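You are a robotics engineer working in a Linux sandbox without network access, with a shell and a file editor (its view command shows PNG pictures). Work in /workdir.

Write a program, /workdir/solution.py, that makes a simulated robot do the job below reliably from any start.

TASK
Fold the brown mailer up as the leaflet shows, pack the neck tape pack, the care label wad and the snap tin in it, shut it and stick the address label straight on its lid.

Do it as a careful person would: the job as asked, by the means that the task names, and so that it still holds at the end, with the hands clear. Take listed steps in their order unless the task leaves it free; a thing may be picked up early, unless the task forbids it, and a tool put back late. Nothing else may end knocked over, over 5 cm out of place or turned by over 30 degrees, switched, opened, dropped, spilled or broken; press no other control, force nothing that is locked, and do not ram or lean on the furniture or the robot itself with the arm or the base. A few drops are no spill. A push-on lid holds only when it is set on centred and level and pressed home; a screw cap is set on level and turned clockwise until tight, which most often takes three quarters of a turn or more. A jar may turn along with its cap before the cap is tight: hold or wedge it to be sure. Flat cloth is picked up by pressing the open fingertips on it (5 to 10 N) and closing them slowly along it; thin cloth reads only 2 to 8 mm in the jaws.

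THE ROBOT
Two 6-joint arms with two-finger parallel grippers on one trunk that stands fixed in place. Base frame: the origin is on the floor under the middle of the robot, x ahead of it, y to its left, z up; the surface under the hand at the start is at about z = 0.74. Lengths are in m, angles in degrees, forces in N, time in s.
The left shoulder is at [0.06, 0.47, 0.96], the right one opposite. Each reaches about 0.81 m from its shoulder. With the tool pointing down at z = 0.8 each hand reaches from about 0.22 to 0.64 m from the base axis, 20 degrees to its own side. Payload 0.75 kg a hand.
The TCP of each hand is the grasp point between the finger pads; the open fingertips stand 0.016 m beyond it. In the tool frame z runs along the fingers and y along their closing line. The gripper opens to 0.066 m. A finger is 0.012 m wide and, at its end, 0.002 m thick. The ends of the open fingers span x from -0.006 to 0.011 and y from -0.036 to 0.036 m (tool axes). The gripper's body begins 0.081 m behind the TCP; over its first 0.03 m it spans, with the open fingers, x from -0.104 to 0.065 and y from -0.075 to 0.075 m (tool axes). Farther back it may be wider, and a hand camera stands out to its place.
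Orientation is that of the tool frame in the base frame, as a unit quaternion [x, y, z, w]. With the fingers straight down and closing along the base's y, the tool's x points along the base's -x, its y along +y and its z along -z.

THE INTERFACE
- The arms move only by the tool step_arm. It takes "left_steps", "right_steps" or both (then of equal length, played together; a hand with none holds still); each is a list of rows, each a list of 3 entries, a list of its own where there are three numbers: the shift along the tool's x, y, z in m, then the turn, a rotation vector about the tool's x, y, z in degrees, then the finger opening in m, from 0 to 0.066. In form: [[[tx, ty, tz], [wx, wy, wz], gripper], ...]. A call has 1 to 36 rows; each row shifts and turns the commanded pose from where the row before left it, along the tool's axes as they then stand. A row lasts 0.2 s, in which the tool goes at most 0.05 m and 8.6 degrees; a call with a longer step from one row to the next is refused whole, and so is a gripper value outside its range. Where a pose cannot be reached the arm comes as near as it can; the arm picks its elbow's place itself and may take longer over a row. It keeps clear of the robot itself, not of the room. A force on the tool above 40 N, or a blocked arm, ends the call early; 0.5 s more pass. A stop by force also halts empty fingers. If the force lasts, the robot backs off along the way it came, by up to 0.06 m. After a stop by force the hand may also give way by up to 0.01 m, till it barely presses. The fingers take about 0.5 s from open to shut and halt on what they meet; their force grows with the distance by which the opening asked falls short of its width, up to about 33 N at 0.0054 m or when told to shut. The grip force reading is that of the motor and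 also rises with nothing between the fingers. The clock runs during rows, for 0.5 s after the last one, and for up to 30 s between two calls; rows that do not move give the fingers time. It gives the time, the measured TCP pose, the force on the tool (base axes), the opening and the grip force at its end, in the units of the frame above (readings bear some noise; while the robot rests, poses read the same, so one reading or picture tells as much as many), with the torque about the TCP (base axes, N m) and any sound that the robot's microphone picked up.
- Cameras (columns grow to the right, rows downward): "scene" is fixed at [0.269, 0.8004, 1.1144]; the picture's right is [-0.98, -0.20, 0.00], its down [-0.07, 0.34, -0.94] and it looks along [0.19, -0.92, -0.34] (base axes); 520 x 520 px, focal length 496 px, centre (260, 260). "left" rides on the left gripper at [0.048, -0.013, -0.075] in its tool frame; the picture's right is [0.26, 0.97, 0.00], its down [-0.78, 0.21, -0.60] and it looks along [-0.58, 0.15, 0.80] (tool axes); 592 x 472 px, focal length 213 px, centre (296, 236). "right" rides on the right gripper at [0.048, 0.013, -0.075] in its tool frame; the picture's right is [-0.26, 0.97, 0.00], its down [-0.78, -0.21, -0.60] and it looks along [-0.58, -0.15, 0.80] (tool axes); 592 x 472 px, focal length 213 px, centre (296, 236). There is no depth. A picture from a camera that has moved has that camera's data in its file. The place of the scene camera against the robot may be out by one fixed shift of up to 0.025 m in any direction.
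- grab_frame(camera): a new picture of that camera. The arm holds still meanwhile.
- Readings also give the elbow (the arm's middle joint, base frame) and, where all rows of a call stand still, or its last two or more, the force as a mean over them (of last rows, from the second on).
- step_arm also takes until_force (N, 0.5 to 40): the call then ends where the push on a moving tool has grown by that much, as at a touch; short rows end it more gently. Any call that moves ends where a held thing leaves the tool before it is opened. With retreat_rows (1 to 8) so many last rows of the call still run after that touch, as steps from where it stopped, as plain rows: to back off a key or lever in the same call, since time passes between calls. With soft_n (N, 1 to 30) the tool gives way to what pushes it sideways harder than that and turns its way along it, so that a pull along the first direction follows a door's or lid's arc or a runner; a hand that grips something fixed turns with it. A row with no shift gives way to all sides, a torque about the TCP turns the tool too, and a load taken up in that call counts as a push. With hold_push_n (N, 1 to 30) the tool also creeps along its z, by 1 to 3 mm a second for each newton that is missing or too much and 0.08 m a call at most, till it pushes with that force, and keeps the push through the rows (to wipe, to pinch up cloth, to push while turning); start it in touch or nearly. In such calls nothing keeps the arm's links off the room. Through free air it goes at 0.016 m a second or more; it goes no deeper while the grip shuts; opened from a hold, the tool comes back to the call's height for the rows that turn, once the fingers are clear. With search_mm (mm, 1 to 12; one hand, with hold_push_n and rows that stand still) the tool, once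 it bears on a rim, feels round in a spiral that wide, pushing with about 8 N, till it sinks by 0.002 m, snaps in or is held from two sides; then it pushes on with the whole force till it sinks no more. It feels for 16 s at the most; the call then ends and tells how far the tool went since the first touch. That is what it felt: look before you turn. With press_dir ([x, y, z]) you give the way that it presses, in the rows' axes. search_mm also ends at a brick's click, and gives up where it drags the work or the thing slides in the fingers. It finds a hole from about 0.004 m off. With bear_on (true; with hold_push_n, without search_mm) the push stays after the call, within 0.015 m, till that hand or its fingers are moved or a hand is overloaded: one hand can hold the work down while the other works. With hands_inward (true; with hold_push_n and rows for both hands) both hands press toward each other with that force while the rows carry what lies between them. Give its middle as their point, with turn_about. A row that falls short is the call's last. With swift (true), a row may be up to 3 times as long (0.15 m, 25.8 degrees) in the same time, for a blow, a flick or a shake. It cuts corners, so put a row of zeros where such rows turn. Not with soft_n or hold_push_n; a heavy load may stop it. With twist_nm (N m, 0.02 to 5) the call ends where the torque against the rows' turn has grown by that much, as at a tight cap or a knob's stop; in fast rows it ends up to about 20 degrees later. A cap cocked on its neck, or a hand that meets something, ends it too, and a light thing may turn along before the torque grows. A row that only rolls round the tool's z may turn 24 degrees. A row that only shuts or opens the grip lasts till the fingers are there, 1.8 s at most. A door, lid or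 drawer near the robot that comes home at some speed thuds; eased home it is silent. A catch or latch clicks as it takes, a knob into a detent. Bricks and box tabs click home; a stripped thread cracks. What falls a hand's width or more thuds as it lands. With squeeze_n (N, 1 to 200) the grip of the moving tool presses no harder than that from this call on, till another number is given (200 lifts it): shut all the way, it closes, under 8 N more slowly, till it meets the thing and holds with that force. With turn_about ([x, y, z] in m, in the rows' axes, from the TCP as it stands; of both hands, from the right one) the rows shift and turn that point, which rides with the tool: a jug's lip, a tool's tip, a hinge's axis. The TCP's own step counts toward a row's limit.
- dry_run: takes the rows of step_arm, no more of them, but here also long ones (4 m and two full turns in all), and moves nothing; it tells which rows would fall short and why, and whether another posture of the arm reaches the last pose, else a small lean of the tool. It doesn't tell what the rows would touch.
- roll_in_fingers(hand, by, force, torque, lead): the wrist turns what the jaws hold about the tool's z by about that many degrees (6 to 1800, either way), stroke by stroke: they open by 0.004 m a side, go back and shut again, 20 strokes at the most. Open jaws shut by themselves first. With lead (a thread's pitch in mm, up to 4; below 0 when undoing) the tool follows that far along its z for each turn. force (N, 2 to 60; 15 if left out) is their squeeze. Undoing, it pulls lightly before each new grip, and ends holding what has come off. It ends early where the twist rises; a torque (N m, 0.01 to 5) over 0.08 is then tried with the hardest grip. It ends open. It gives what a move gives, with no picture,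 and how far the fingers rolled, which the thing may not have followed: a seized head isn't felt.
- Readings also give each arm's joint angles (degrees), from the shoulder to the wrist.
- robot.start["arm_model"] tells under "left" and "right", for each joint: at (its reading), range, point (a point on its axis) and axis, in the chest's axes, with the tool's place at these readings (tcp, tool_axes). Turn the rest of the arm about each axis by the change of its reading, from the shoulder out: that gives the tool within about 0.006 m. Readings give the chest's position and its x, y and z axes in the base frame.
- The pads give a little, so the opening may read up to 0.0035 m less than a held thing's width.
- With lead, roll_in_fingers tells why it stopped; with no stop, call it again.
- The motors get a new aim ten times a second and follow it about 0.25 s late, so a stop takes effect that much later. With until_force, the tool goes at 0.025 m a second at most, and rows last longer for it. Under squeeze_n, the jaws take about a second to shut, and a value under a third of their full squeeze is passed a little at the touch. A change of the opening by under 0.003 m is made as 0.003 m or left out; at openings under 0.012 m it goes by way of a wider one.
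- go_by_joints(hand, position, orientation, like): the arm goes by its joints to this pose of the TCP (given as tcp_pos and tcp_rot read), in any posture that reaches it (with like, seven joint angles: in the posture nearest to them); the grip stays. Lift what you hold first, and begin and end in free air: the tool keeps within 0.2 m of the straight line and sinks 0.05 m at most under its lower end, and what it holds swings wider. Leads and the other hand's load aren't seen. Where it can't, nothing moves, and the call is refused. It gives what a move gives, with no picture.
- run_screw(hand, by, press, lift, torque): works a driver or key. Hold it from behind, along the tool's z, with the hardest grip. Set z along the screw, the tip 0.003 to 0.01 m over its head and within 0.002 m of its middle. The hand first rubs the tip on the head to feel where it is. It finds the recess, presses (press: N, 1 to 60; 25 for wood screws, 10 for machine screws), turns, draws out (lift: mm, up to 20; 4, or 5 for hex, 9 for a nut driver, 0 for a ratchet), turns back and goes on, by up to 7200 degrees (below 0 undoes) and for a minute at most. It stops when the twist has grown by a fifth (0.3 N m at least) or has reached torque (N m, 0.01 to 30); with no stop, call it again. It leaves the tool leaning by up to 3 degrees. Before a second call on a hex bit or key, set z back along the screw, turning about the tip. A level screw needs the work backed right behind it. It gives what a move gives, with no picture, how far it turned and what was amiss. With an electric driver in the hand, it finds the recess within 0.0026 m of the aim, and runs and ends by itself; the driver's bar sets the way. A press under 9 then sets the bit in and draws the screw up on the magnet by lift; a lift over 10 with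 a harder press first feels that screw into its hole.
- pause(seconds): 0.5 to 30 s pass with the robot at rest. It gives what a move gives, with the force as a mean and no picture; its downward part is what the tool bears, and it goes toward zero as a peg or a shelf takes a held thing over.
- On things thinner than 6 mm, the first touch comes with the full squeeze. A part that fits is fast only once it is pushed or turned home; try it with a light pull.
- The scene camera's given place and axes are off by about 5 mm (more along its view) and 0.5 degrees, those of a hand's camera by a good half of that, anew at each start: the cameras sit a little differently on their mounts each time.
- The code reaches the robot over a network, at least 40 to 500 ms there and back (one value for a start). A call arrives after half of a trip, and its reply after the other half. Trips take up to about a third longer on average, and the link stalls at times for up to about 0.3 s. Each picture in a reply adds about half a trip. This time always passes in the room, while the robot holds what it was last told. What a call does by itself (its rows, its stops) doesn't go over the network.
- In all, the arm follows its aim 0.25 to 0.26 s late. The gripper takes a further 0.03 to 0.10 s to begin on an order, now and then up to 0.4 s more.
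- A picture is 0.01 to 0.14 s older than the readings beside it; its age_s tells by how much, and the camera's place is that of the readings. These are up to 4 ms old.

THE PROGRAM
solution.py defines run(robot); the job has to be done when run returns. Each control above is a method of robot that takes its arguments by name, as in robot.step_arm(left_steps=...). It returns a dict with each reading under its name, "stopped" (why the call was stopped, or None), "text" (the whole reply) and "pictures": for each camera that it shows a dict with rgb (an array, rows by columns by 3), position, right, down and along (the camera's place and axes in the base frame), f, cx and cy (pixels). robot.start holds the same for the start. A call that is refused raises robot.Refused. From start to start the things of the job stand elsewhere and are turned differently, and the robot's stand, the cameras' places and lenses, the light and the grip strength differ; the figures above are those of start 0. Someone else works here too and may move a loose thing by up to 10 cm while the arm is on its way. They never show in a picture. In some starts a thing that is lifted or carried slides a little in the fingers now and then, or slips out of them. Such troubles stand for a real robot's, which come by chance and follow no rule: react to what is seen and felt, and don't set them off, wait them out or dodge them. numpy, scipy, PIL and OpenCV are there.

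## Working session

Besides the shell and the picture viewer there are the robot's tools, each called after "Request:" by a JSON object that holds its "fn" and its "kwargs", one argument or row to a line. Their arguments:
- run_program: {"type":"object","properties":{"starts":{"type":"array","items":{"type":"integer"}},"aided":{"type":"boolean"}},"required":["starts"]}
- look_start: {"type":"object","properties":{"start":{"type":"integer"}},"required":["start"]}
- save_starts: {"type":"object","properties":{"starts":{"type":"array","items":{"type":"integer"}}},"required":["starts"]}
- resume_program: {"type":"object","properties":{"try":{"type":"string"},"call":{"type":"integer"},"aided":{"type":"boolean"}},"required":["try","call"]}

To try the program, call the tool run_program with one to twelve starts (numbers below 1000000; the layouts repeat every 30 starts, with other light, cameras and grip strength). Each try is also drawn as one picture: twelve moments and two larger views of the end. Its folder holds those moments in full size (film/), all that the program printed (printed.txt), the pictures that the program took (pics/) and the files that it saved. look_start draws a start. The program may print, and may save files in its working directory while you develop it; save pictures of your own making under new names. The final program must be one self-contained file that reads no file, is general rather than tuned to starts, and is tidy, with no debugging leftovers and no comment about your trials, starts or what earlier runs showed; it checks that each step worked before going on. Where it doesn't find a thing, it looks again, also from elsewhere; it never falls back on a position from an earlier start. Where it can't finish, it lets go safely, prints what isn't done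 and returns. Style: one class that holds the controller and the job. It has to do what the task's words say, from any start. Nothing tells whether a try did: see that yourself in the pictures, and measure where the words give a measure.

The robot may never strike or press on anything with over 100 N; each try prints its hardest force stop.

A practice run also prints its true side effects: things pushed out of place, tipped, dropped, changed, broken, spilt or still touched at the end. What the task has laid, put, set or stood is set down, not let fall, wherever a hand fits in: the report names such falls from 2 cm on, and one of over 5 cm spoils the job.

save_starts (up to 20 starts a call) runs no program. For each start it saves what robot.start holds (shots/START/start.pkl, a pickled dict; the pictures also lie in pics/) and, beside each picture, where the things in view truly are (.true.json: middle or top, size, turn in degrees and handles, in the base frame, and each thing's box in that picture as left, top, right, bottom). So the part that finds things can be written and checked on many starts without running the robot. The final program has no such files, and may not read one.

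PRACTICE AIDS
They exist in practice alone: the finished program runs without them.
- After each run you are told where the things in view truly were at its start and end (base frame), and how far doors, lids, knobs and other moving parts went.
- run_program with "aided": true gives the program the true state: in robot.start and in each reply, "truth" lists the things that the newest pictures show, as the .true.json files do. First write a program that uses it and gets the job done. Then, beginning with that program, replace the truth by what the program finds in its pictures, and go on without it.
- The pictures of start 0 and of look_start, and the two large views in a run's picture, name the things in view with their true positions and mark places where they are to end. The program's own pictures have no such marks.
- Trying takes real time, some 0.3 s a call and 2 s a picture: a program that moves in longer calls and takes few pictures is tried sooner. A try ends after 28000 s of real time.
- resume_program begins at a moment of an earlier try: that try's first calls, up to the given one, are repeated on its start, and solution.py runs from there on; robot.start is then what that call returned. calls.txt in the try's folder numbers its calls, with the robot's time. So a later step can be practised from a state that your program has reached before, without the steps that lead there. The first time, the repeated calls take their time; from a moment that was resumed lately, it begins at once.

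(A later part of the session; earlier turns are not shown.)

```bash
cd /workdir && cat src/a_head.py src/b1_arm.py
```

```text
"""Folds a roll-end mailer, packs it, shuts it and labels it.

Lengths are in metres and angles in degrees. The box frame has its origin under
the middle of the mailer's floor, u toward the lid, v to the left and w up.
"""
import copy
import re
from collections import namedtuple
from contextlib import suppress
from functools import partial
from itertools import product
from operator import methodcaller

import cv2
import numpy as np
from scipy.ndimage import distance_transform_edt, map_coordinates
from scipy.spatial import cKDTree
from scipy.spatial.transform import Rotation

HANDS = ("left", "right")
SIDE = {"left": 1, "right": -1}
OTHER = {"left": "right", "right": "left"}
UP = np.array([0.0, 0.0, 1.0])
DOWN = np.diag([-1.0, 1.0, -1.0])
TABLE = 0.74
PLINTH = (0.184, 0.86)  # the robot's plinth: below this height the hands keep ahead of this x
LEAFLET = (0.62, 0.21)  # the leaflet stands beyond this x, within this y of the middle
SUNDRIES = (0.38, -0.38, 0.8)  # other work stands beyond this x and y, up to this height
MAP_CORNER, MAP_CELL, MAP_CELLS = np.array([0.1, -0.7, TABLE]), 0.005, (140, 290, 44)
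OPEN = 0.066
ROW_TIME = 0.2
NEAR = 0.02  # a camera sees nothing nearer than this

# The arm: links, joint ranges, stiffness (N m a degree) and where the fingertips end.
UPPER_ARM = np.array([0.06, 0.0, 0.3])
FOREARM = 0.3
HAND = 0.1997
TIP = 0.016
RANGES = np.array([[-172, 172], [-101, 67], [20, 175], [-172, 172], [-102, 123.5], [-172, 172]])
EASY = np.array([[-173, 173], [-102, 68], [22, 176], [-173, 173], [8, 124], [-173, 173]])
STIFFNESS = np.radians([130.0, 190.0, 230.0, 30.0, 60.0, 20.0])

# Spread of an arm's unknowns: joint zeros, joint give, joint play, camera shift and turn, foot shift and tilt.
ARM_SPREAD = np.array([1.0, 0.6, 0.6, 2.0, 2.0, 2.5] + [0.03, 0.08, 0.3, 0.3] + [0.1, 0.1]
                      + [0.0025] * 3 + [0.25] * 3 + [0.001] * 3 + [0.15] * 2)

CARD = 0.003
LID_TOP = 0.065
Aim = namedtuple("Aim", "p turn gap push", defaults=(None, (0.0, 0.0, 0.0)))
Panel = namedtuple("Panel", "parent hinge out outline")
Thing = namedtuple("Thing", "size colour")

# Length, width and height (mm) of the loose things.
THINGS = {"neck tape pack": Thing((70, 36, 17), "olive"), "care label wad": Thing((58, 28, 18), "white"),
          "snap tin": Thing((43, 43, 18), "blue"), "board": Thing((110, 190, 8), "any"),
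          "label": Thing((89, 44, 0), "white")}
FEEDER = (120, 118, 76)
FEEDER_BEHIND = 0.061  # from the middle of the label that it offers
LABEL_HANGS, LABEL_DROOP = np.array([0.011, 0.023, -0.018]), 35  # the held label's middle from the fingertips, and its slope
# Each item's place across the box (mm), and its tilt as it is set down there.
BERTHS = {"neck tape pack": (-49, -18), "care label wad": (53, 18), "snap tin": (4, 0)}


def rot(vector):
    """Rotation matrix of a rotation vector in degrees."""
    return cv2.Rodrigues(np.radians(np.asarray(vector, float)))[0]


def rotvec(matrix):
    return Rotation.from_matrix(matrix).as_rotvec(degrees=True)


def rx(angle):
    return rot([angle, 0, 0])


def ry(angle):
    return rot([0, angle, 0])


def rz(angle):
    return rot([0, 0, angle])


def unit(vector):
    vector = np.asarray(vector, float)
    return vector / (np.linalg.norm(vector, axis=-1, keepdims=True) + 1e-12)


def wrap(angle, period=360.0):
    return (angle + period / 2) % period - period / 2


def facing(heading, lean=0.0, roll=0.0):
    """Tool axes: fingers down and leant toward the heading; without roll the camera is on the lower side."""
    return rz(heading) @ ry(-lean) @ DOWN @ rz(roll)


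def pointing(along, camera):
    """Tool axes from the way the fingers point and the side the camera is on."""
    z = unit(along)
    x = unit(camera - z * np.dot(camera, z))
    return np.column_stack([x, np.cross(z, x), z])


def pose(point, turn, gap=0.0, push=(0, 0, 0), finger=0):
    """An aim from millimetres: for the point between the fingertips, or for the tip of one finger (1 or -1)."""
    return Aim((np.array(point) - finger * turn[:, 1] * gap / 2) / 1000, turn, gap / 1000, np.array(push, float))


def moved(aim, turn, shift):
    return Aim(turn @ aim.p + shift, turn @ aim.turn, aim.gap, turn @ aim.push)


def pushing(aim, *force):
    return aim._replace(push=np.array(force, float))


def shifted(aim, shift):
    return aim._replace(p=aim.p + shift)


def drawn_back(aim, distance):
    return aim._replace(p=aim.p - aim.turn[:, 2] * distance, push=np.zeros(3))


def sin(angle):
    return np.sin(np.radians(angle))


def cos(angle):
    return np.cos(np.radians(angle))


def mailer_panels():
    """The blank as it lies flat: each panel's parent, hinge, way out from the hinge and outline (mm)."""
    def mirrored(half):
        return half + [(u, -v) for u, v in half[::-1]]

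    panels = {
        "floor": (None, (0, 0), (1, 0), mirrored([(-56.6, 93.2), (56.6, 93.2)])),
        "front": ("floor", (-56.6, 0), (-1, 0),
                  mirrored([(-109.3, 0.1), (-112.3, 7.3), (-119.6, 10.3), (-119.6, 90), (-56.6, 90)])),
        "back": ("floor", (56.6, 0), (1, 0), mirrored([(56.6, 90), (119.6, 90)])),
        "lid": ("back", (119.6, 0), (1, 0), mirrored([(119.6, 82.3), (229, 82.3)])),
        "tuck": ("lid", (229, 0), (1, 0), mirrored([(229, 77.6), (268.7, 77.6), (281.4, 72.3), (286.7, 59.6)])),
    }
    ear = [(59.7, 90), (59.7, 139.7), (62.7, 142.7), (101.8, 142.7), (116.8, 115.9), (116.8, 90)]
    inner = [(53.9, 163.2), (51, 224.7), (39, 224.7), (38, 227.5), (20, 227.5), (19, 224.7)]
    wing = [(122, 81.6), (126.5, 98.3), (136, 111.6), (149, 122.8), (166, 136.3), (204.2, 136.3), (223.1, 83),
            (223.1, 81.6)]
    sided = {
        "front ear": ("front", 90, [(-u, v) for u, v in ear]),
        "back ear": ("back", 90, ear),
        "outer": ("floor", 93.2, [(-58.1, 93.2), (-58.1, 156.3), (58.1, 156.3), (58.1, 93.2)]),
        "top": ("outer", 156.3, [(-53.9, 156.3), (-53.9, 163.2), (53.9, 163.2), (53.9, 156.3)]),
        "inner": ("top", 163.2, inner + [(-u, v) for u, v in inner[::-1]]),
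        "wing": ("lid", 81.6, wing),
    }
    for hand, side in SIDE.items():
        for name, (parent, hinge, outline) in sided.items():
            parent = f"{hand} {parent}" if parent in sided else parent
            panels[f"{hand} {name}"] = (parent, (0, side * hinge), (0, side), [(u, side * v) for u, v in outline])
    return {name: Panel(parent, np.array([*hinge, 500 * CARD]) / 1000, np.array([*out, 0.0]), np.array(outline) / 1000)
            for name, (parent, hinge, out, outline) in panels.items()}


def block(xs, ys, behind, step=15):
    """Points all over a block of the gripper (mm; tool axes, from the fingertips)."""
    spans = [np.linspace(a, b, max(2, round((b - a) / step) + 1)) for a, b in (xs, ys, behind)]
    return np.stack(np.meshgrid(*spans), -1).reshape(-1, 3) * (0.001, 0.001, -0.001)


def finger_edges():
    """Points along the four edges of the finger on the +y side (tool axes, from its tip)."""
    behind = np.r_[0:56:4, 60:90:8]
    width = np.interp(behind, (0, 14, 40, 55, 70), (7, 8.5, 21, 28, 24))
    faces = (behind / 16, np.interp(behind, (0, 40, 55), (2.5, 21, 25)))
    return np.vstack([np.c_[2 + side * width, face, -behind] for side in (-1, 1) for face in faces]) / 1000


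FINGER = finger_edges()
GRIPPER_BODY = np.vstack([block((-30, 30), (-75, 75), (97, 112)), block((-35, 30), (-30, 30), (125, 230), 30),
                          block((-110, -50), (-25, 25), (112, 150), 20), block((45, 65), (-25, 25), (83, 105), 20)])
PANELS = mailer_panels()
SLOTS = [np.array([(17.5, 84.6), (41.5, 84.6), (41.5, 89.3), (17.5, 89.3)]) * (su, sv) / 1000
         for su in (1, -1) for sv in (1, -1)]
# Where each hand looks at the blank from: u, v and w (mm), heading, lean and roll.
SIGHTINGS = ((100, 50, 200, 30, 0, 0), (90, -20, 110, 50, 25, 0), (40, 40, 70, 60, 12, -70), (20, 100, 100, 60, -5, -20),
             (0, 60, 80, 60, 10, 45), (80, 130, 60, 50, 15, -80), (-30, 100, 130, 70, 20, 20))
# Where each hand looks for the loose things from: x, y and heading.
LOOKOUTS = ((0.33, 0.33, 0), (0.34, 0.2, 25), (0.3, 0.44, -20), (0.33, 0.14, -10), (0.3, 0.42, 25))
WALLS = {"front": (70, 110), "back": (60, 110), "lid": (-60, 0)}
LID_PINCH = pose((170, 66, 1.5), pointing((-sin(33), -cos(33), 0), np.array([1.0, 0, 0])))
FRONT_PINCH = pose((-100, 40, 1.5), pointing((cos(12), -sin(12), 0), np.array([0, 1.0, 0])))


class Setback(Exception):
    """A step did not work and could not be mended."""


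class MailerJob:
    def __init__(self, robot):
        self.robot = robot
        self.reading = robot.start
        self.shoulder = {h: np.array(robot.start["arm_model"][h]["point"][1]) + robot.start["chest position"]
                         for h in HANDS}
        self.errors = {h: np.zeros(len(ARM_SPREAD)) for h in HANDS}
        self.mount, self.command, self.aim, self.planned = {}, {}, {}, {}
        self.slack = {h: np.zeros(6) for h in HANDS}
        self.trim = {h: np.zeros((2, 6)) for h in HANDS}
        for h in HANDS:
            p, turn = self.read_pose(h)
            picture = robot.start["pictures"][h]
            self.mount[h] = (turn.T @ (picture["position"] - p), turn.T @ self.given_axes(picture))
            self.take_over(h, OPEN)
        self.box = np.zeros(3)
        self.angles = dict.fromkeys(PANELS, 0.0)
        self.places, self.white, self.way_back = {}, {}, {}
        self.clicks, self.adrift = 0, set()
        self.rehearsal = None
        self.prepare_model()
        self.map_room()

    # ---------------------------------------------------------------- kinematics

    def chain(self, hand, q):
        """Joint axes, points on them, and the TCP's place and axes for these joint angles."""
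        s, shoulder = -SIDE[hand], self.shoulder[hand]
        waist = rz(s * q[0])
        upper = waist @ ry(q[1])
        fore = upper @ ry(q[2])
        elbow = shoulder + upper @ UPPER_ARM
        wrist = elbow + fore[:, 2] * FOREARM
        pitch = fore @ rz(s * q[3]) @ ry(q[4])
        turn = pitch @ rz(s * q[5])
        axes = np.array([s * UP, upper[:, 1], upper[:, 1], s * fore[:, 2], pitch[:, 1], s * turn[:, 2]])
        return axes, np.array([shoulder, shoulder, elbow, wrist, wrist, wrist]), wrist + turn[:, 2] * HAND, turn

    def solve(self, hand, p, turn, near=None):
        """Joint angles that put the TCP at one pose or many; out of reach the elbow comes out straight."""
        x, y, z = np.moveaxis(p - turn[..., 2] * HAND - self.shoulder[hand], -1, 0)
        upper, offset = np.linalg.norm(UPPER_ARM), np.arctan2(UPPER_ARM[0], UPPER_ARM[2])
        bend = np.arccos(np.clip((x * x + y * y + z * z - upper ** 2 - FOREARM ** 2) / (2 * upper * FOREARM), -1, 1))
        lean = np.arctan2(np.hypot(x, y), z) - np.arctan2(FOREARM * np.sin(bend), upper + FOREARM * np.cos(bend))
        waist = np.arctan2(y, x)
        m = Rotation.from_euler("ZY", np.stack([waist, lean + bend], -1)).inv().as_matrix() @ turn
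        wrist = [np.arctan2(m[..., 1, 2], m[..., 0, 2]), np.arccos(np.clip(m[..., 2, 2], -1, 1)),
                 np.arctan2(m[..., 2, 1], -m[..., 2, 0])]
        s = -SIDE[hand]
        q = np.degrees(np.stack([waist, lean - offset, bend + offset, *wrist], -1)) * (s, 1, 1, s, 1, s)
        if near is None:
            return q
        return min(q, wrap(q * (1, 1, 1, 1, -1, 1) + (0, 0, 0, 180, 0, 180)), key=lambda q: abs(wrap(q - near)).sum())

    def ease(self, hand, tips, turns):
        """How many degrees the arm keeps from its joint stops, a straight elbow and a straight wrist at these poses."""
        q = self.solve(hand, tips - TIP * turns[..., 2], turns)
        q -= self.joint_errors(hand, np.median(q.reshape(-1, 6), 0), self.errors[hand])
        return np.minimum(q - EASY[:, 0], EASY[:, 1] - q).min(-1)

    def load(self, hand, q):
        """The torque that the arm's own weight puts on each joint."""
        axes, points, _, turn = self.chain(hand, q)
        masses = ((1, 0.8, 0.25 * points[1] + 0.75 * points[2]), (2, 0.75, (points[2] + points[3]) / 2),
                  (4, 0.75, points[3] + 0.085 * turn[:, 2]))
        torque = np.zeros(6)
        for last, mass, middle in masses:
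            arm = middle - points
            torque[:last + 1] += (9.8 * mass * (arm[:, 0] * axes[:, 1] - arm[:, 1] * axes[:, 0]))[:last + 1]
        return torque

    def joint_errors(self, hand, q, errors):
        torque = self.load(hand, q)
        shift = errors[:6].copy()
        shift[1:5] += errors[6:10] * torque[1:5]
        shift[3:5] += errors[10:12] * np.tanh(torque[3:5] / 0.05)
        return shift

    def true_pose(self, hand, q, errors=None):
        """Where the TCP truly is at these joint readings."""
        errors = self.errors[hand] if errors is None else errors
        p, turn = self.chain(hand, q + self.joint_errors(hand, q, errors))[2:]
        tilt = rot([*errors[21:23], 0])
        return self.shoulder[hand] + errors[18:21] + tilt @ (p - self.shoulder[hand]), tilt @ turn

    def joints_for(self, hand, tip, turn, near=None):
        """The joint readings at which the fingertips truly stand there, or None. Just out of reach the tool leans."""
        errors = self.errors[hand]
        back = rot([*errors[21:23], 0]).T
        tip, turn = back @ (tip - self.shoulder[hand] - errors[18:21]), back @ turn
        for lean in range(15):
            leant = rot(lean * unit(np.cross(turn[:, 2], tip))) @ turn
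            q = self.solve(hand, self.shoulder[hand] + tip - TIP * leant[:, 2], leant, near)
            q = q - self.joint_errors(hand, q, errors)
            if np.all((q > RANGES[:, 0]) & (q < RANGES[:, 1])):
                return q
        return None

    def read_pose(self, hand):
        turn = Rotation.from_quat(self.reading[f"{hand}_tcp_rot"]).as_matrix()
        return np.array(self.reading[f"{hand}_tcp_pos"]), turn

    def joints(self, hand):
        coarse = np.delete(self.reading[f"{hand}_joint angles"], 2)
        fine = self.solve(hand, *self.read_pose(hand), coarse)
        return coarse if abs(fine - coarse).max() > 1 else (fine + coarse) / 2

    def tip(self, hand):
        """The true place of the fingertips and the tool's axes."""
        if self.rehearsal is not None:
            return self.aim[hand][:2]
        p, turn = self.true_pose(hand, self.joints(hand))
        return p + TIP * turn[:, 2], turn

    # ---------------------------------------------------------------- motion

    def send(self, rows, **options):
        if self.rehearsal is None:
            self.reading = self.robot.step_arm(**{f"{hand}_steps": steps for hand, steps in rows.items()}, **options)
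            self.clicks += self.reading["text"].count("click")

    def take_over(self, hand, gap):
        """Carries on from the measured pose, which is what the robot commands after a stop."""
        self.command[hand] = self.read_pose(hand)
        self.aim[hand] = Aim(*self.tip(hand), gap)
        self.planned[hand] = self.joints(hand)

    def pin_command(self, hand, p, turn, like):
        """Goes by the joints to a commanded pose in free air. After a stop, this is the only way to know it again."""
        self.reading = self.robot.go_by_joints(hand=hand, position=p.tolist(), like=np.insert(like, 2, 0).tolist(),
                                               orientation=Rotation.from_matrix(turn).as_quat().tolist())
        self.take_over(hand, self.aim[hand].gap)
        if not self.reading["stopped"]:
            self.command[hand] = (p, turn)
            self.adrift = self.adrift - {hand}

    def jump(self, hand, tip, turn):
        q = self.joints_for(hand, tip, turn)
        self.pin_command(hand, *self.chain(hand, q)[2:], q)

    def lead(self, hand, q, slack):
        """How far the command has to lead each joint against its friction and sag."""
        torque = self.load(hand, q)
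        friction = np.array([0.19, 0.5 + 0.08 * abs(torque[1]), 0.45, 0.18, 0.27, 0.17])
        sag = np.array([0, 0.2, 0.17, 0, 0.1, 0]) + np.array([0, 0.17, 0, 0.8, 0.55, 0]) * torque
        share = (slack + 1) / 2
        return slack * friction - sag + (1 - share) * self.trim[hand][0] + share * self.trim[hand][1]

    def give(self, hand, q, aim):
        """How far the command has to lie beyond each joint for the fingertips to push as the aim asks."""
        axes, points = self.chain(hand, q)[:2]
        return np.cross(axes, aim.p - points) @ np.asarray(aim.push) / STIFFNESS

    def rows_to(self, hand, aims, gently=False):
        """Rows of step_arm that take the hand through these aims, one row each. Gently, the lead changes sides slowly."""
        poses, q, slack, most = [], self.planned[hand], self.slack[hand], 0.25 if gently else 2
        wanted = q + self.give(hand, q, self.aim[hand])
        for aim in aims:
            before, q = q, self.joints_for(hand, aim.p, aim.turn, q)
            if q is None or abs(q - before).max() > 75:
                raise Setback(f"the {hand} hand cannot reach {np.round(aim.p, 3)}")
            before, wanted = wanted, q + self.give(hand, q, aim)
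            slack = np.clip(slack + np.clip((wanted - before) / 0.08, -most, most), -1, 1)
            poses.append((*self.chain(hand, wanted + self.lead(hand, q, slack))[2:], aim.gap))
        rows, (p, turn) = [], self.command[hand]
        for goal, axes, gap in poses:
            shift, spin = turn.T @ (goal - p), rotvec(turn.T @ axes)
            scale = max(1.0, np.linalg.norm(shift) / 0.049, np.linalg.norm(spin) / 8.5)
            rows.append([(shift / scale).tolist(), (spin / scale).tolist(), float(gap)])
            p, turn = p + turn @ shift / scale, turn @ rot(spin / scale)
        return rows, (p, turn), q, slack

    def move(self, paths, speed=0.12, spin=35.0, wait=0, free=True, carrying=False, gently=False, **options):
        """Takes the hands through their aims together, in straight lines. Returns False after a stop.

        Springy card between the fingers can look like a lost load, so that only counts when carrying."""
        paths = {h: [path] if isinstance(path, Aim) else list(path) for h, path in paths.items()}
        steps, last = {h: [] for h in paths}, {h: self.aim[h] for h in paths}
        for i in range(max(map(len, paths.values()))):
            goals = {h: path[min(i, len(path) - 1)] for h, path in paths.items()}
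            turns = {h: rotvec(last[h].turn.T @ goals[h].turn) for h in paths}
            count = max(max(np.linalg.norm(goals[h].p - last[h].p) / speed, np.linalg.norm(turns[h]) / spin,
                            np.linalg.norm(np.subtract(goals[h].push, last[h].push)) / (5 if gently else 25)) for h in paths)
            count = max(1, int(np.ceil(count / ROW_TIME - 1e-6)))
            for h, goal in goals.items():
                a, gap = last[h], last[h].gap if goal.gap is None else goal.gap
                steps[h] += [Aim(a.p + (goal.p - a.p) * t, a.turn @ rot(turns[h] * t), gap,
                                 np.add(a.push, np.subtract(goal.push, a.push) * t))
                             for t in np.arange(1, count + 1) / count]
                last[h] = steps[h][-1]
        if self.rehearsal is not None:
            self.rehearsal += [(h, aim) for h in paths for aim in steps[h][::-3]]
            self.aim.update(last)
            return True
        for h in paths:
            steps[h] += [last[h]] * wait
            self.rows_to(h, steps[h])
        first = 0
        while first < max(map(len, steps.values())):
            plans = {h: self.rows_to(h, steps[h][first:first + 36], gently) for h in paths}
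            self.send({h: plan[0] for h, plan in plans.items()}, **options)
            for h, (rows, self.command[h], self.planned[h], self.slack[h]) in plans.items():
                self.aim[h] = steps[h][first + len(rows) - 1]
            if not self.reading["stopped"]:
                first += 36
                continue
            self.after_stop(paths)
            row = re.search(r"row (\d+).*left the tool", self.reading["stopped"])
            if carrying or not row:
                return False
            first = min(first + int(row[1]), max(map(len, steps.values())) - 1)
        if free:
            for h in paths:
                self.learn_friction(h, 0.4)
        return True

    def after_stop(self, hands):
        for h in hands:
            self.take_over(h, self.aim[h].gap)
        self.adrift = self.adrift | set(hands)

    def learn_friction(self, hand, gain):
        miss = self.planned[hand] - self.joints(hand)
        for row, way in enumerate((-1, 1)):
            driven = self.slack[hand] * way > 0.99
            self.trim[hand][row] = np.clip(self.trim[hand][row] + gain * miss * driven, -1.0, 1.0)

    def settle(self, *hands, within=0.0012, tries=3):
        """Nudges the joints until the fingertips stand at their aims."""
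        for _ in range(tries):
            off = [h for h in hands if np.linalg.norm(self.tip(h)[0] - self.aim[h].p) > within]
            if not off:
                return
            for h in off:
                self.learn_friction(h, 0.5)
                self.planned[h] = self.joints(h)
            self.move({h: self.aim[h] for h in off}, wait=1)

    def relax(self, hand):
        """Takes the lead against friction out of the command, so that the joints do not creep."""
        if self.rehearsal is None:
            self.slack[hand] = np.zeros(6)
            rows, self.command[hand] = self.rows_to(hand, [self.aim[hand]])[:2]
            self.send({hand: rows})

    def grip(self, hand, gap, wait=2, **options):
        """Works the fingers alone and returns the opening that they reach (both in millimetres)."""
        gap = gap / 1000
        self.aim[hand] = self.aim[hand]._replace(gap=gap)
        self.send({hand: [[[0, 0, 0], [0, 0, 0], gap]] * wait}, **options)
        if self.reading["stopped"] and self.rehearsal is None:
            self.after_stop([hand])
        return 1000 * self.reading[f"{hand}_finger_gap"]
```

Request:
{"fn": "run_program", "kwargs": {
  "starts": [0,1,5,6,7,8,9,10,12,13,14,17],
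  "aided": true
}}

```text
start 0: the program ran to its end; ended at 1335 s after 678 calls; force stops 0; side effects: none; picture: runs/106_start0/film.png
truly, at the start (base frame, m): brown mailer middle [0.345, -0.038, 0.741], turned -85.0 degrees; neck tape pack middle [0.523, 0.207, 0.756], turned -171.0 degrees; brown mailer inside top [0.348, -0.038, 0.743], turned -85.0 degrees; care label wad middle [0.495, 0.343, 0.757], turned -164.0 degrees; snap tin middle [0.504, 0.276, 0.757], turned -168.0 degrees; address label middle [0.372, -0.342, 0.816], turned -75.0 degrees; brown mailer right outer wall middle [0.356, -0.163, 0.741], turned to -0.0 degrees (shut 90.0, open 0.0); brown mailer right front ear middle [0.269, -0.161, 0.741], turned to -0.0 degrees (shut 90.0, open 0.0); brown mailer right wall top middle [0.359, -0.198, 0.741], turned to 0.0 degrees (shut 90.0, open 0.0); brown mailer left inner wall middle [0.327, 0.155, 0.741], turned to 0.0 degrees (shut 90.0, open 0.0); brown mailer right inner wall middle [0.362, -0.232, 0.741], turned to 0.0 degrees (shut 90.0, open 0.0); brown mailer right back ear middle [0.441, -0.145, 0.741], turned to 0.0 degrees (shut 90.0, open 0.0); brown mailer left wall top middle [0.33, 0.121, 0.741], turned to 0.0 degrees (shut 90.0, open 0.0); brown mailer front wall middle [0.257, -0.046, 0.741], turned to 0.0 degrees (shut 90.0, open 0.0); brown mailer left outer wall middle [0.333, 0.086, 0.741], turned to -0.0 degrees (shut 90.0, open 0.0); brown mailer back wall middle [0.432, -0.03, 0.741], turned to -0.0 degrees (shut 90.0, open 0.0)
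truly, at the end (base frame, m): address label middle [0.35, 0.03, 0.804], turned -79.0 degrees; brown mailer right wall top middle [0.367, -0.056, 0.805], turned to 88.4 degrees (shut 90.0, open 0.0); brown mailer left wall top middle [0.336, 0.122, 0.805], turned to 88.9 degrees (shut 90.0, open 0.0); brown mailer right outer wall middle [0.368, -0.059, 0.773], turned to 89.6 degrees (shut 90.0, open 0.0); brown mailer right lid wing middle [0.367, -0.048, 0.779], turned to 89.8 degrees (shut 90.0, open 0.0); brown mailer right inner wall middle [0.367, -0.052, 0.774], turned to 91.0 degrees (shut 90.0, open 0.0); brown mailer left outer wall middle [0.335, 0.125, 0.773], turned to 89.6 degrees (shut 90.0, open 0.0); brown mailer left inner wall middle [0.336, 0.118, 0.774], turned to 90.4 degrees (shut 90.0, open 0.0); brown mailer left lid wing middle [0.339, 0.111, 0.779], turned to 96.3 degrees (shut 90.0, open 0.0); label feeder middle [0.43, -0.326, 0.777], turned -76.0 degrees; brown mailer lid middle [0.352, 0.033, 0.802], turned to 91.3 degrees (shut 90.0, open 0.0); brown mailer front wall middle [0.295, 0.023, 0.773], turned to 89.3 degrees (shut 90.0, open 0.0); brown mailer tuck flap middle [0.298, 0.023, 0.772], turned to 88.2 degrees (shut 90.0, open 0.0); brown mailer back wall middle [0.406, 0.043, 0.773], turned to 91.1 degrees (shut 90.0, open 0.0); trim board middle [0.509, 0.274, 0.744], turned -168.0 degrees; pressing cloth middle [0.47, -0.509, 0.762], its own corners [[0.421, -0.591, 0.75], [0.524, -0.583, 0.748], [0.528, -0.434, 0.767], [0.391, -0.445, 0.796]], 35% lying open
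truly, parts that move: brown mailer right outer wall turns from 90 (shut) to 0 (open) degrees: -0 at the start, -1.2 to 90.3 on the way, 89.6 at the end; brown mailer right front ear turns from 90 (shut) to 0 (open) degrees: -0 at the start, -61.9 to 145.5 on the way, 89.5 at the end; brown mailer right wall top turns from 90 (shut) to 0 (open) degrees: 0 at the start, 0 to 99.7 on the way, 88.4 at the end; brown mailer left inner wall turns from 90 (shut) to 0 (open) degrees: 0 at the start, -0.2 to 113.5 on the way, 90.4 at the end; brown mailer right inner wall turns from 90 (shut) to 0 (open) degrees: 0 at the start, -0.4 to 114.8 on the way, 91 at the end; brown mailer right back ear turns from 90 (shut) to 0 (open) degrees: 0 at the start, -41.4 to 145.7 on the way, 89.5 at the end; brown mailer left wall top turns from 90 (shut) to 0 (open) degrees: 0 at the start, 0 to 99.1 on the way, 88.9 at the end; brown mailer front wall turns from 90 (shut) to 0 (open) degrees: 0 at the start, 0 to 157 on the way, 89.3 at the end

start 1: the program ran to its end; ended at 1543 s after 700 calls; force stops 0; side effects: none; picture: runs/106_start1/film.png
truly, at the start (base frame, m): brown mailer middle [0.312, 0.146, 0.741], turned -114.0 degrees; neck tape pack middle [0.315, 0.462, 0.756], turned 74.0 degrees; brown mailer inside top [0.315, 0.145, 0.743], turned -114.0 degrees; care label wad middle [0.449, 0.43, 0.757], turned 81.0 degrees; snap tin middle [0.385, 0.449, 0.757], turned 77.0 degrees; address label middle [0.401, -0.204, 0.816], turned -92.0 degrees; brown mailer right outer wall middle [0.261, 0.032, 0.741], turned to -0.0 degrees (shut 90.0, open 0.0); brown mailer right wall top middle [0.246, 0.0, 0.741], turned to 0.0 degrees (shut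 90.0, open 0.0); brown mailer right back ear middle [0.344, 0.006, 0.741], turned to 0.0 degrees (shut 90.0, open 0.0); brown mailer right inner wall middle [0.232, -0.031, 0.741], turned to 0.0 degrees (shut 90.0, open 0.0); brown mailer right front ear middle [0.186, 0.077, 0.741], turned to -0.0 degrees (shut 90.0, open 0.0); brown mailer back wall middle [0.392, 0.111, 0.741], turned to -0.0 degrees (shut 90.0, open 0.0); brown mailer right lid wing middle [0.428, -0.021, 0.741], turned to 0.0 degrees (shut 90.0, open 0.0); trim board middle [0.381, 0.446, 0.744], turned 77.0 degrees; brown mailer front wall middle [0.231, 0.182, 0.741], turned to 0.0 degrees (shut 90.0, open 0.0); brown mailer lid middle [0.471, 0.075, 0.741], turned to -0.0 degrees (shut 90.0, open 0.0)
truly, at the end (base frame, m): address label middle [0.37, 0.07, 0.804], turned -85.0 degrees; brown mailer left wall top middle [0.359, 0.158, 0.805], turned to 90.2 degrees (shut 90.0, open 0.0); brown mailer right wall top middle [0.379, -0.021, 0.805], turned to 87.7 degrees (shut 90.0, open 0.0); brown mailer left outer wall middle [0.359, 0.162, 0.773], turned to 89.6 degrees (shut 90.0, open 0.0); brown mailer right outer wall middle [0.379, -0.024, 0.773], turned to 89.6 degrees (shut 90.0, open 0.0); brown mailer left lid wing middle [0.361, 0.149, 0.779], turned to 93.0 degrees (shut 90.0, open 0.0); brown mailer left inner wall middle [0.36, 0.155, 0.774], turned to 89.1 degrees (shut 90.0, open 0.0); brown mailer right lid wing middle [0.379, -0.012, 0.779], turned to 92.7 degrees (shut 90.0, open 0.0); brown mailer right inner wall middle [0.378, -0.017, 0.774], turned to 91.6 degrees (shut 90.0, open 0.0); label feeder middle [0.462, -0.205, 0.777], turned -93.0 degrees; brown mailer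 lid middle [0.37, 0.069, 0.802], turned to 91.5 degrees (shut 90.0, open 0.0); brown mailer front wall middle [0.312, 0.062, 0.773], turned to 89.4 degrees (shut 90.0, open 0.0); brown mailer tuck flap middle [0.316, 0.063, 0.772], turned to 88.1 degrees (shut 90.0, open 0.0); trim board middle [0.381, 0.446, 0.744], turned 77.0 degrees; brown mailer back wall middle [0.425, 0.075, 0.773], turned to 90.9 degrees (shut 90.0, open 0.0); pressing cloth middle [0.47, -0.409, 0.762], its own corners [[0.421, -0.491, 0.75], [0.524, -0.483, 0.748], [0.528, -0.334, 0.767], [0.391, -0.345, 0.796]], 35% lying open
truly, parts that move: brown mailer right outer wall turns from 90 (shut) to 0 (open) degrees: -0 at the start, -0.9 to 90.4 on the way, 89.6 at the end; brown mailer right wall top turns from 90 (shut) to 0 (open) degrees: 0 at the start, -0.1 to 98.3 on the way, 87.7 at the end; brown mailer right back ear turns from 90 (shut) to 0 (open) degrees: 0 at the start, -44 to 145.4 on the way, 89.5 at the end; brown mailer right inner wall turns from 90 (shut) to 0 (open) degrees: 0 at the start, -0.1 to 116.6 on the way, 91.6 at the end; brown mailer right front ear turns from 90 (shut) to 0 (open) degrees: -0 at the start, -56.1 to 144.9 on the way, 89.5 at the end; brown mailer back wall turns from 90 (shut) to 0 (open) degrees: -0 at the start, -0 to 163.2 on the way, 90.9 at the end; brown mailer right lid wing turns from 90 (shut) to 0 (open) degrees: 0 at the start, 0 to 158.1 on the way, 92.7 at the end; brown mailer front wall turns from 90 (shut) to 0 (open) degrees: 0 at the start, 0 to 155.3 on the way, 89.4 at the end

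start 5: the program ran to its end; ended at 1311 s after 653 calls; force stops 0; side effects: none; picture: runs/106_start5/film.png
truly, at the start (base frame, m): brown mailer middle [0.35, 0.013, 0.741], turned -90.0 degrees; neck tape pack middle [0.432, 0.344, 0.756], turned 131.0 degrees; brown mailer inside top [0.354, 0.013, 0.743], turned -90.0 degrees; care label wad middle [0.531, 0.441, 0.757], turned 138.0 degrees; snap tin middle [0.48, 0.397, 0.757], turned 134.0 degrees; address label middle [0.355, -0.283, 0.816], turned -94.0 degrees; brown mailer front wall middle [0.263, 0.013, 0.741], turned to 0.0 degrees (shut 90.0, open 0.0); brown mailer right front ear middle [0.263, -0.102, 0.741], turned to -0.0 degrees (shut 90.0, open 0.0); trim board middle [0.481, 0.392, 0.744], turned 134.0 degrees; brown mailer right outer wall middle [0.35, -0.112, 0.741], turned to -0.0 degrees (shut 90.0, open 0.0); brown mailer left front ear middle [0.264, 0.128, 0.741], turned to -0.0 degrees (shut 90.0, open 0.0); brown mailer right wall top middle [0.35, -0.147, 0.741], turned to 0.0 degrees (shut 90.0, open 0.0); brown mailer back wall middle [0.439, 0.013, 0.741], turned to -0.0 degrees (shut 90.0, open 0.0); brown mailer left outer wall middle [0.351, 0.138, 0.741], turned to -0.0 degrees (shut 90.0, open 0.0); brown mailer right back ear middle [0.437, -0.102, 0.741], turned to 0.0 degrees (shut 90.0, open 0.0); brown mailer right inner wall middle [0.35, -0.181, 0.741], turned to 0.0 degrees (shut 90.0, open 0.0)
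truly, at the end (base frame, m): address label middle [0.348, 0.056, 0.804], turned -86.0 degrees; brown mailer left wall top middle [0.338, 0.145, 0.805], turned to 88.1 degrees (shut 90.0, open 0.0); brown mailer right wall top middle [0.354, -0.035, 0.804], turned to 94.0 degrees (shut 90.0, open 0.0); brown mailer left outer wall middle [0.338, 0.148, 0.773], turned to 89.6 degrees (shut 90.0, open 0.0); brown mailer right outer wall middle [0.355, -0.038, 0.773], turned to 89.6 degrees (shut 90.0, open 0.0); brown mailer left lid wing middle [0.34, 0.135, 0.779], turned to 93.7 degrees (shut 90.0, open 0.0); brown mailer left inner wall middle [0.339, 0.141, 0.774], turned to 91.2 degrees (shut 90.0, open 0.0); brown mailer right lid wing middle [0.354, -0.024, 0.779], turned to 95.6 degrees (shut 90.0, open 0.0); brown mailer right inner wall middle [0.354, -0.031, 0.773], turned to 85.4 degrees (shut 90.0, open 0.0); label feeder middle [0.416, -0.287, 0.777], turned -94.0 degrees; brown mailer lid middle [0.347, 0.055, 0.802], turned to 91.3 degrees (shut 90.0, open 0.0); brown mailer front wall middle [0.29, 0.05, 0.773], turned to 89.2 degrees (shut 90.0, open 0.0); brown mailer tuck flap middle [0.293, 0.05, 0.772], turned to 88.3 degrees (shut 90.0, open 0.0); brown mailer back wall middle [0.402, 0.06, 0.773], turned to 91.1 degrees (shut 90.0, open 0.0); trim board middle [0.481, 0.392, 0.744], turned 134.0 degrees; pressing cloth middle [0.471, -0.458, 0.762], its own corners [[0.421, -0.541, 0.75], [0.525, -0.533, 0.748], [0.528, -0.384, 0.767], [0.392, -0.395, 0.796]], 35% lying open
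truly, parts that move: brown mailer front wall turns from 90 (shut) to 0 (open) degrees: 0 at the start, 0 to 154.1 on the way, 89.2 at the end; brown mailer right front ear turns from 90 (shut) to 0 (open) degrees: -0 at the start, -50 to 143 on the way, 89.5 at the end; brown mailer right outer wall turns from 90 (shut) to 0 (open) degrees: -0 at the start, -0.6 to 90.4 on the way, 89.6 at the end; brown mailer left front ear turns from 90 (shut) to 0 (open) degrees: -0 at the start, -23.3 to 142.4 on the way, 89.5 at the end; brown mailer right wall top turns from 90 (shut) to 0 (open) degrees: 0 at the start, -0.6 to 98.4 on the way, 94 at the end; brown mailer back wall turns from 90 (shut) to 0 (open) degrees: -0 at the start, -0 to 162.9 on the way, 91.1 at the end; brown mailer left outer wall turns from 90 (shut) to 0 (open) degrees: -0 at the start, -0 to 90.4 on the way, 89.6 at the end; brown mailer right back ear turns from 90 (shut) to 0 (open) degrees: 0 at the start, -42.7 to 146 on the way, 89.5 at the end

start 6: the program ran to its end; ended at 1315 s after 713 calls; force stops 0; side effects: none; picture: runs/106_start6/film.png
truly, at the start (base frame, m): brown mailer middle [0.31, -0.037, 0.741], turned -93.0 degrees; neck tape pack middle [0.535, 0.304, 0.756], turned -97.0 degrees; brown mailer inside top [0.314, -0.037, 0.743], turned -93.0 degrees; care label wad middle [0.397, 0.313, 0.757], turned -90.0 degrees; snap tin middle [0.464, 0.304, 0.757], turned -94.0 degrees; address label middle [0.4, -0.252, 0.816], turned -110.0 degrees; brown mailer back wall middle [0.398, -0.041, 0.741], turned to -0.0 degrees (shut 90.0, open 0.0); brown mailer right back ear middle [0.392, -0.156, 0.741], turned to 0.0 degrees (shut 90.0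, open 0.0); brown mailer right outer wall middle [0.305, -0.162, 0.741], turned to -0.0 degrees (shut 90.0, open 0.0); brown mailer lid middle [0.485, -0.045, 0.741], turned to -0.0 degrees (shut 90.0, open 0.0); brown mailer front wall middle [0.223, -0.033, 0.741], turned to 0.0 degrees (shut 90.0, open 0.0); brown mailer left back ear middle [0.402, 0.074, 0.741], turned to 0.0 degrees (shut 90.0, open 0.0); brown mailer left outer wall middle [0.316, 0.088, 0.741], turned to -0.0 degrees (shut 90.0, open 0.0); brown mailer right wall top middle [0.303, -0.197, 0.741], turned to 0.0 degrees (shut 90.0, open 0.0); brown mailer right lid wing middle [0.48, -0.15, 0.741], turned to 0.0 degrees (shut 90.0, open 0.0); brown mailer right front ear middle [0.218, -0.148, 0.741], turned to -0.0 degrees (shut 90.0, open 0.0)
truly, at the end (base frame, m): address label middle [0.325, 0.031, 0.804], turned -86.0 degrees; brown mailer right wall top middle [0.334, -0.058, 0.804], turned to 94.1 degrees (shut 90.0, open 0.0); brown mailer left wall top middle [0.321, 0.122, 0.805], turned to 81.5 degrees (shut 90.0, open 0.0); brown mailer right outer wall middle [0.334, -0.061, 0.773], turned to 89.6 degrees (shut 90.0, open 0.0); brown mailer left outer wall middle [0.32, 0.125, 0.773], turned to 89.6 degrees (shut 90.0, open 0.0); brown mailer right lid wing middle [0.334, -0.048, 0.779], turned to 95.4 degrees (shut 90.0, open 0.0); brown mailer right inner wall middle [0.333, -0.054, 0.773], turned to 85.3 degrees (shut 90.0, open 0.0); brown mailer left inner wall middle [0.321, 0.118, 0.775], turned to 97.8 degrees (shut 90.0, open 0.0); label feeder middle [0.457, -0.272, 0.777], turned -110.0 degrees; brown mailer lid middle [0.327, 0.032, 0.802], turned to 91.3 degrees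 (shut 90.0, open 0.0); brown mailer front wall middle [0.27, 0.028, 0.773], turned to 89.2 degrees (shut 90.0, open 0.0); brown mailer tuck flap middle [0.273, 0.028, 0.772], turned to 88.3 degrees (shut 90.0, open 0.0); brown mailer back wall middle [0.383, 0.036, 0.773], turned to 91.1 degrees (shut 90.0, open 0.0); trim board middle [0.481, 0.314, 0.744], turned -91.0 degrees; pressing cloth middle [0.47, -0.509, 0.762], its own corners [[0.421, -0.591, 0.75], [0.524, -0.583, 0.748], [0.528, -0.434, 0.767], [0.391, -0.445, 0.796]], 35% lying open; cloth dish middle [0.47, -0.52, 0.752], turned -90.0 degrees
truly, parts that move: brown mailer back wall turns from 90 (shut) to 0 (open) degrees: -0 at the start, -0 to 161.2 on the way, 91.1 at the end; brown mailer right back ear turns from 90 (shut) to 0 (open) degrees: 0 at the start, -41 to 146.2 on the way, 89.5 at the end; brown mailer right outer wall turns from 90 (shut) to 0 (open) degrees: -0 at the start, -1 to 90.4 on the way, 89.6 at the end; brown mailer lid turns from 90 (shut) to 0 (open) degrees: -0 at the start, -52.9 to 91.3 on the way, 91.3 at the end; brown mailer front wall turns from 90 (shut) to 0 (open) degrees: 0 at the start, 0 to 153.5 on the way, 89.2 at the end; brown mailer left back ear turns from 90 (shut) to 0 (open) degrees: 0 at the start, -73.9 to 145.3 on the way, 89.5 at the end; brown mailer left outer wall turns from 90 (shut) to 0 (open) degrees: -0 at the start, -0 to 90.4 on the way, 89.6 at the end; brown mailer right wall top turns from 90 (shut) to 0 (open) degrees: 0 at the start, -0.3 to 94.9 on the way, 94.1 at the end

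start 7: the program ran to its end; ended at 1266 s after 671 calls; force stops 0; side effects: none; picture: runs/106_start7/film.png
truly, at the start (base frame, m): brown mailer middle [0.296, -0.088, 0.741], turned -76.0 degrees; neck tape pack middle [0.551, 0.216, 0.756], turned -99.0 degrees; brown mailer inside top [0.3, -0.087, 0.743], turned -76.0 degrees; care label wad middle [0.414, 0.231, 0.757], turned -92.0 degrees; snap tin middle [0.48, 0.22, 0.757], turned -96.0 degrees; address label middle [0.393, -0.32, 0.816], turned -108.0 degrees; brown mailer back wall middle [0.382, -0.066, 0.741], turned to -0.0 degrees (shut 90.0, open 0.0); brown mailer right back ear middle [0.408, -0.178, 0.741], turned to 0.0 degrees (shut 90.0, open 0.0); brown mailer right outer wall middle [0.327, -0.209, 0.741], turned to -0.0 degrees (shut 90.0, open 0.0); brown mailer front wall middle [0.211, -0.109, 0.741], turned to 0.0 degrees (shut 90.0, open 0.0); brown mailer lid middle [0.465, -0.045, 0.741], turned to -0.0 degrees (shut 90.0, open 0.0); brown mailer right wall top middle [0.335, -0.243, 0.741], turned to 0.0 degrees (shut 90.0, open 0.0); brown mailer left back ear middle [0.352, 0.045, 0.741], turned to 0.0 degrees (shut 90.0, open 0.0); brown mailer left outer wall middle [0.266, 0.033, 0.741], turned to -0.0 degrees (shut 90.0, open 0.0); brown mailer right lid wing middle [0.491, -0.147, 0.741], turned to 0.0 degrees (shut 90.0, open 0.0); brown mailer right front ear middle [0.24, -0.22, 0.741], turned to -0.0 degrees (shut 90.0, open 0.0)
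truly, at the end (base frame, m): address label middle [0.338, 0.038, 0.804], turned -87.0 degrees; brown mailer left wall top middle [0.33, 0.131, 0.805], turned to 88.3 degrees (shut 90.0, open 0.0); brown mailer right wall top middle [0.343, -0.049, 0.805], turned to 88.9 degrees (shut 90.0, open 0.0); brown mailer left outer wall middle [0.33, 0.134, 0.773], turned to 89.6 degrees (shut 90.0, open 0.0); brown mailer right outer wall middle [0.344, -0.052, 0.773], turned to 89.6 degrees (shut 90.0, open 0.0); brown mailer left inner wall middle [0.331, 0.127, 0.774], turned to 91.1 degrees (shut 90.0, open 0.0); brown mailer left lid wing middle [0.332, 0.12, 0.779], turned to 97.0 degrees (shut 90.0, open 0.0); brown mailer right lid wing middle [0.344, -0.039, 0.779], turned to 94.8 degrees (shut 90.0, open 0.0); brown mailer right inner wall middle [0.343, -0.045, 0.774], turned to 90.5 degrees (shut 90.0, open 0.0); brown mailer lid middle [0.337, 0.041, 0.802], turned to 91.3 degrees (shut 90.0, open 0.0); brown mailer front wall middle [0.28, 0.037, 0.773], turned to 89.3 degrees (shut 90.0, open 0.0); brown mailer tuck flap middle [0.283, 0.037, 0.772], turned to 88.2 degrees (shut 90.0, open 0.0); trim board middle [0.483, 0.224, 0.744], turned -96.0 degrees; brown mailer back wall middle [0.393, 0.045, 0.773], turned to 91.1 degrees (shut 90.0, open 0.0); label feeder middle [0.451, -0.338, 0.777], turned -109.0 degrees; mailer leaflet middle [0.759, -0.033, 0.873], turned -78.0 degrees
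truly, parts that move: brown mailer back wall turns from 90 (shut) to 0 (open) degrees: -0 at the start, -0 to 162.8 on the way, 91.1 at the end; brown mailer right back ear turns from 90 (shut) to 0 (open) degrees: 0 at the start, -41.2 to 145.8 on the way, 89.5 at the end; brown mailer right outer wall turns from 90 (shut) to 0 (open) degrees: -0 at the start, -0 to 90.4 on the way, 89.6 at the end; brown mailer front wall turns from 90 (shut) to 0 (open) degrees: 0 at the start, 0 to 150.9 on the way, 89.3 at the end; brown mailer lid turns from 90 (shut) to 0 (open) degrees: -0 at the start, -58.2 to 91.5 on the way, 91.3 at the end; brown mailer right wall top turns from 90 (shut) to 0 (open) degrees: 0 at the start, 0 to 98.2 on the way, 88.9 at the end; brown mailer left back ear turns from 90 (shut) to 0 (open) degrees: 0 at the start, -78.8 to 146.7 on the way, 89.5 at the end; brown mailer left outer wall turns from 90 (shut) to 0 (open) degrees: -0 at the start, -0.7 to 90.4 on the way, 89.6 at the end

start 8: the program ran to its end; ended at 1264 s after 661 calls; force stops 0; side effects: none; picture: runs/106_start8/film.png
truly, at the start (base frame, m): brown mailer middle [0.306, -0.032, 0.741], turned -86.0 degrees; neck tape pack middle [0.463, 0.302, 0.756], turned 174.0 degrees; brown mailer inside top [0.31, -0.031, 0.743], turned -86.0 degrees; care label wad middle [0.471, 0.439, 0.757], turned -179.0 degrees; snap tin middle [0.463, 0.373, 0.757], turned 177.0 degrees; address label middle [0.412, -0.296, 0.816], turned -70.0 degrees; trim board middle [0.467, 0.37, 0.744], turned 177.0 degrees; brown mailer back wall middle [0.394, -0.026, 0.741], turned to -0.0 degrees (shut 90.0, open 0.0); brown mailer right back ear middle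 [0.4, -0.141, 0.741], turned to 0.0 degrees (shut 90.0, open 0.0); brown mailer right outer wall middle [0.314, -0.156, 0.741], turned to -0.0 degrees (shut 90.0, open 0.0); brown mailer lid middle [0.48, -0.021, 0.741], turned to -0.0 degrees (shut 90.0, open 0.0); brown mailer front wall middle [0.219, -0.037, 0.741], turned to 0.0 degrees (shut 90.0, open 0.0); brown mailer left back ear middle [0.385, 0.089, 0.741], turned to 0.0 degrees (shut 90.0, open 0.0); brown mailer left outer wall middle [0.298, 0.093, 0.741], turned to -0.0 degrees (shut 90.0, open 0.0); brown mailer right wall top middle [0.317, -0.191, 0.741], turned to 0.0 degrees (shut 90.0, open 0.0); brown mailer right lid wing middle [0.488, -0.126, 0.741], turned to 0.0 degrees (shut 90.0, open 0.0)
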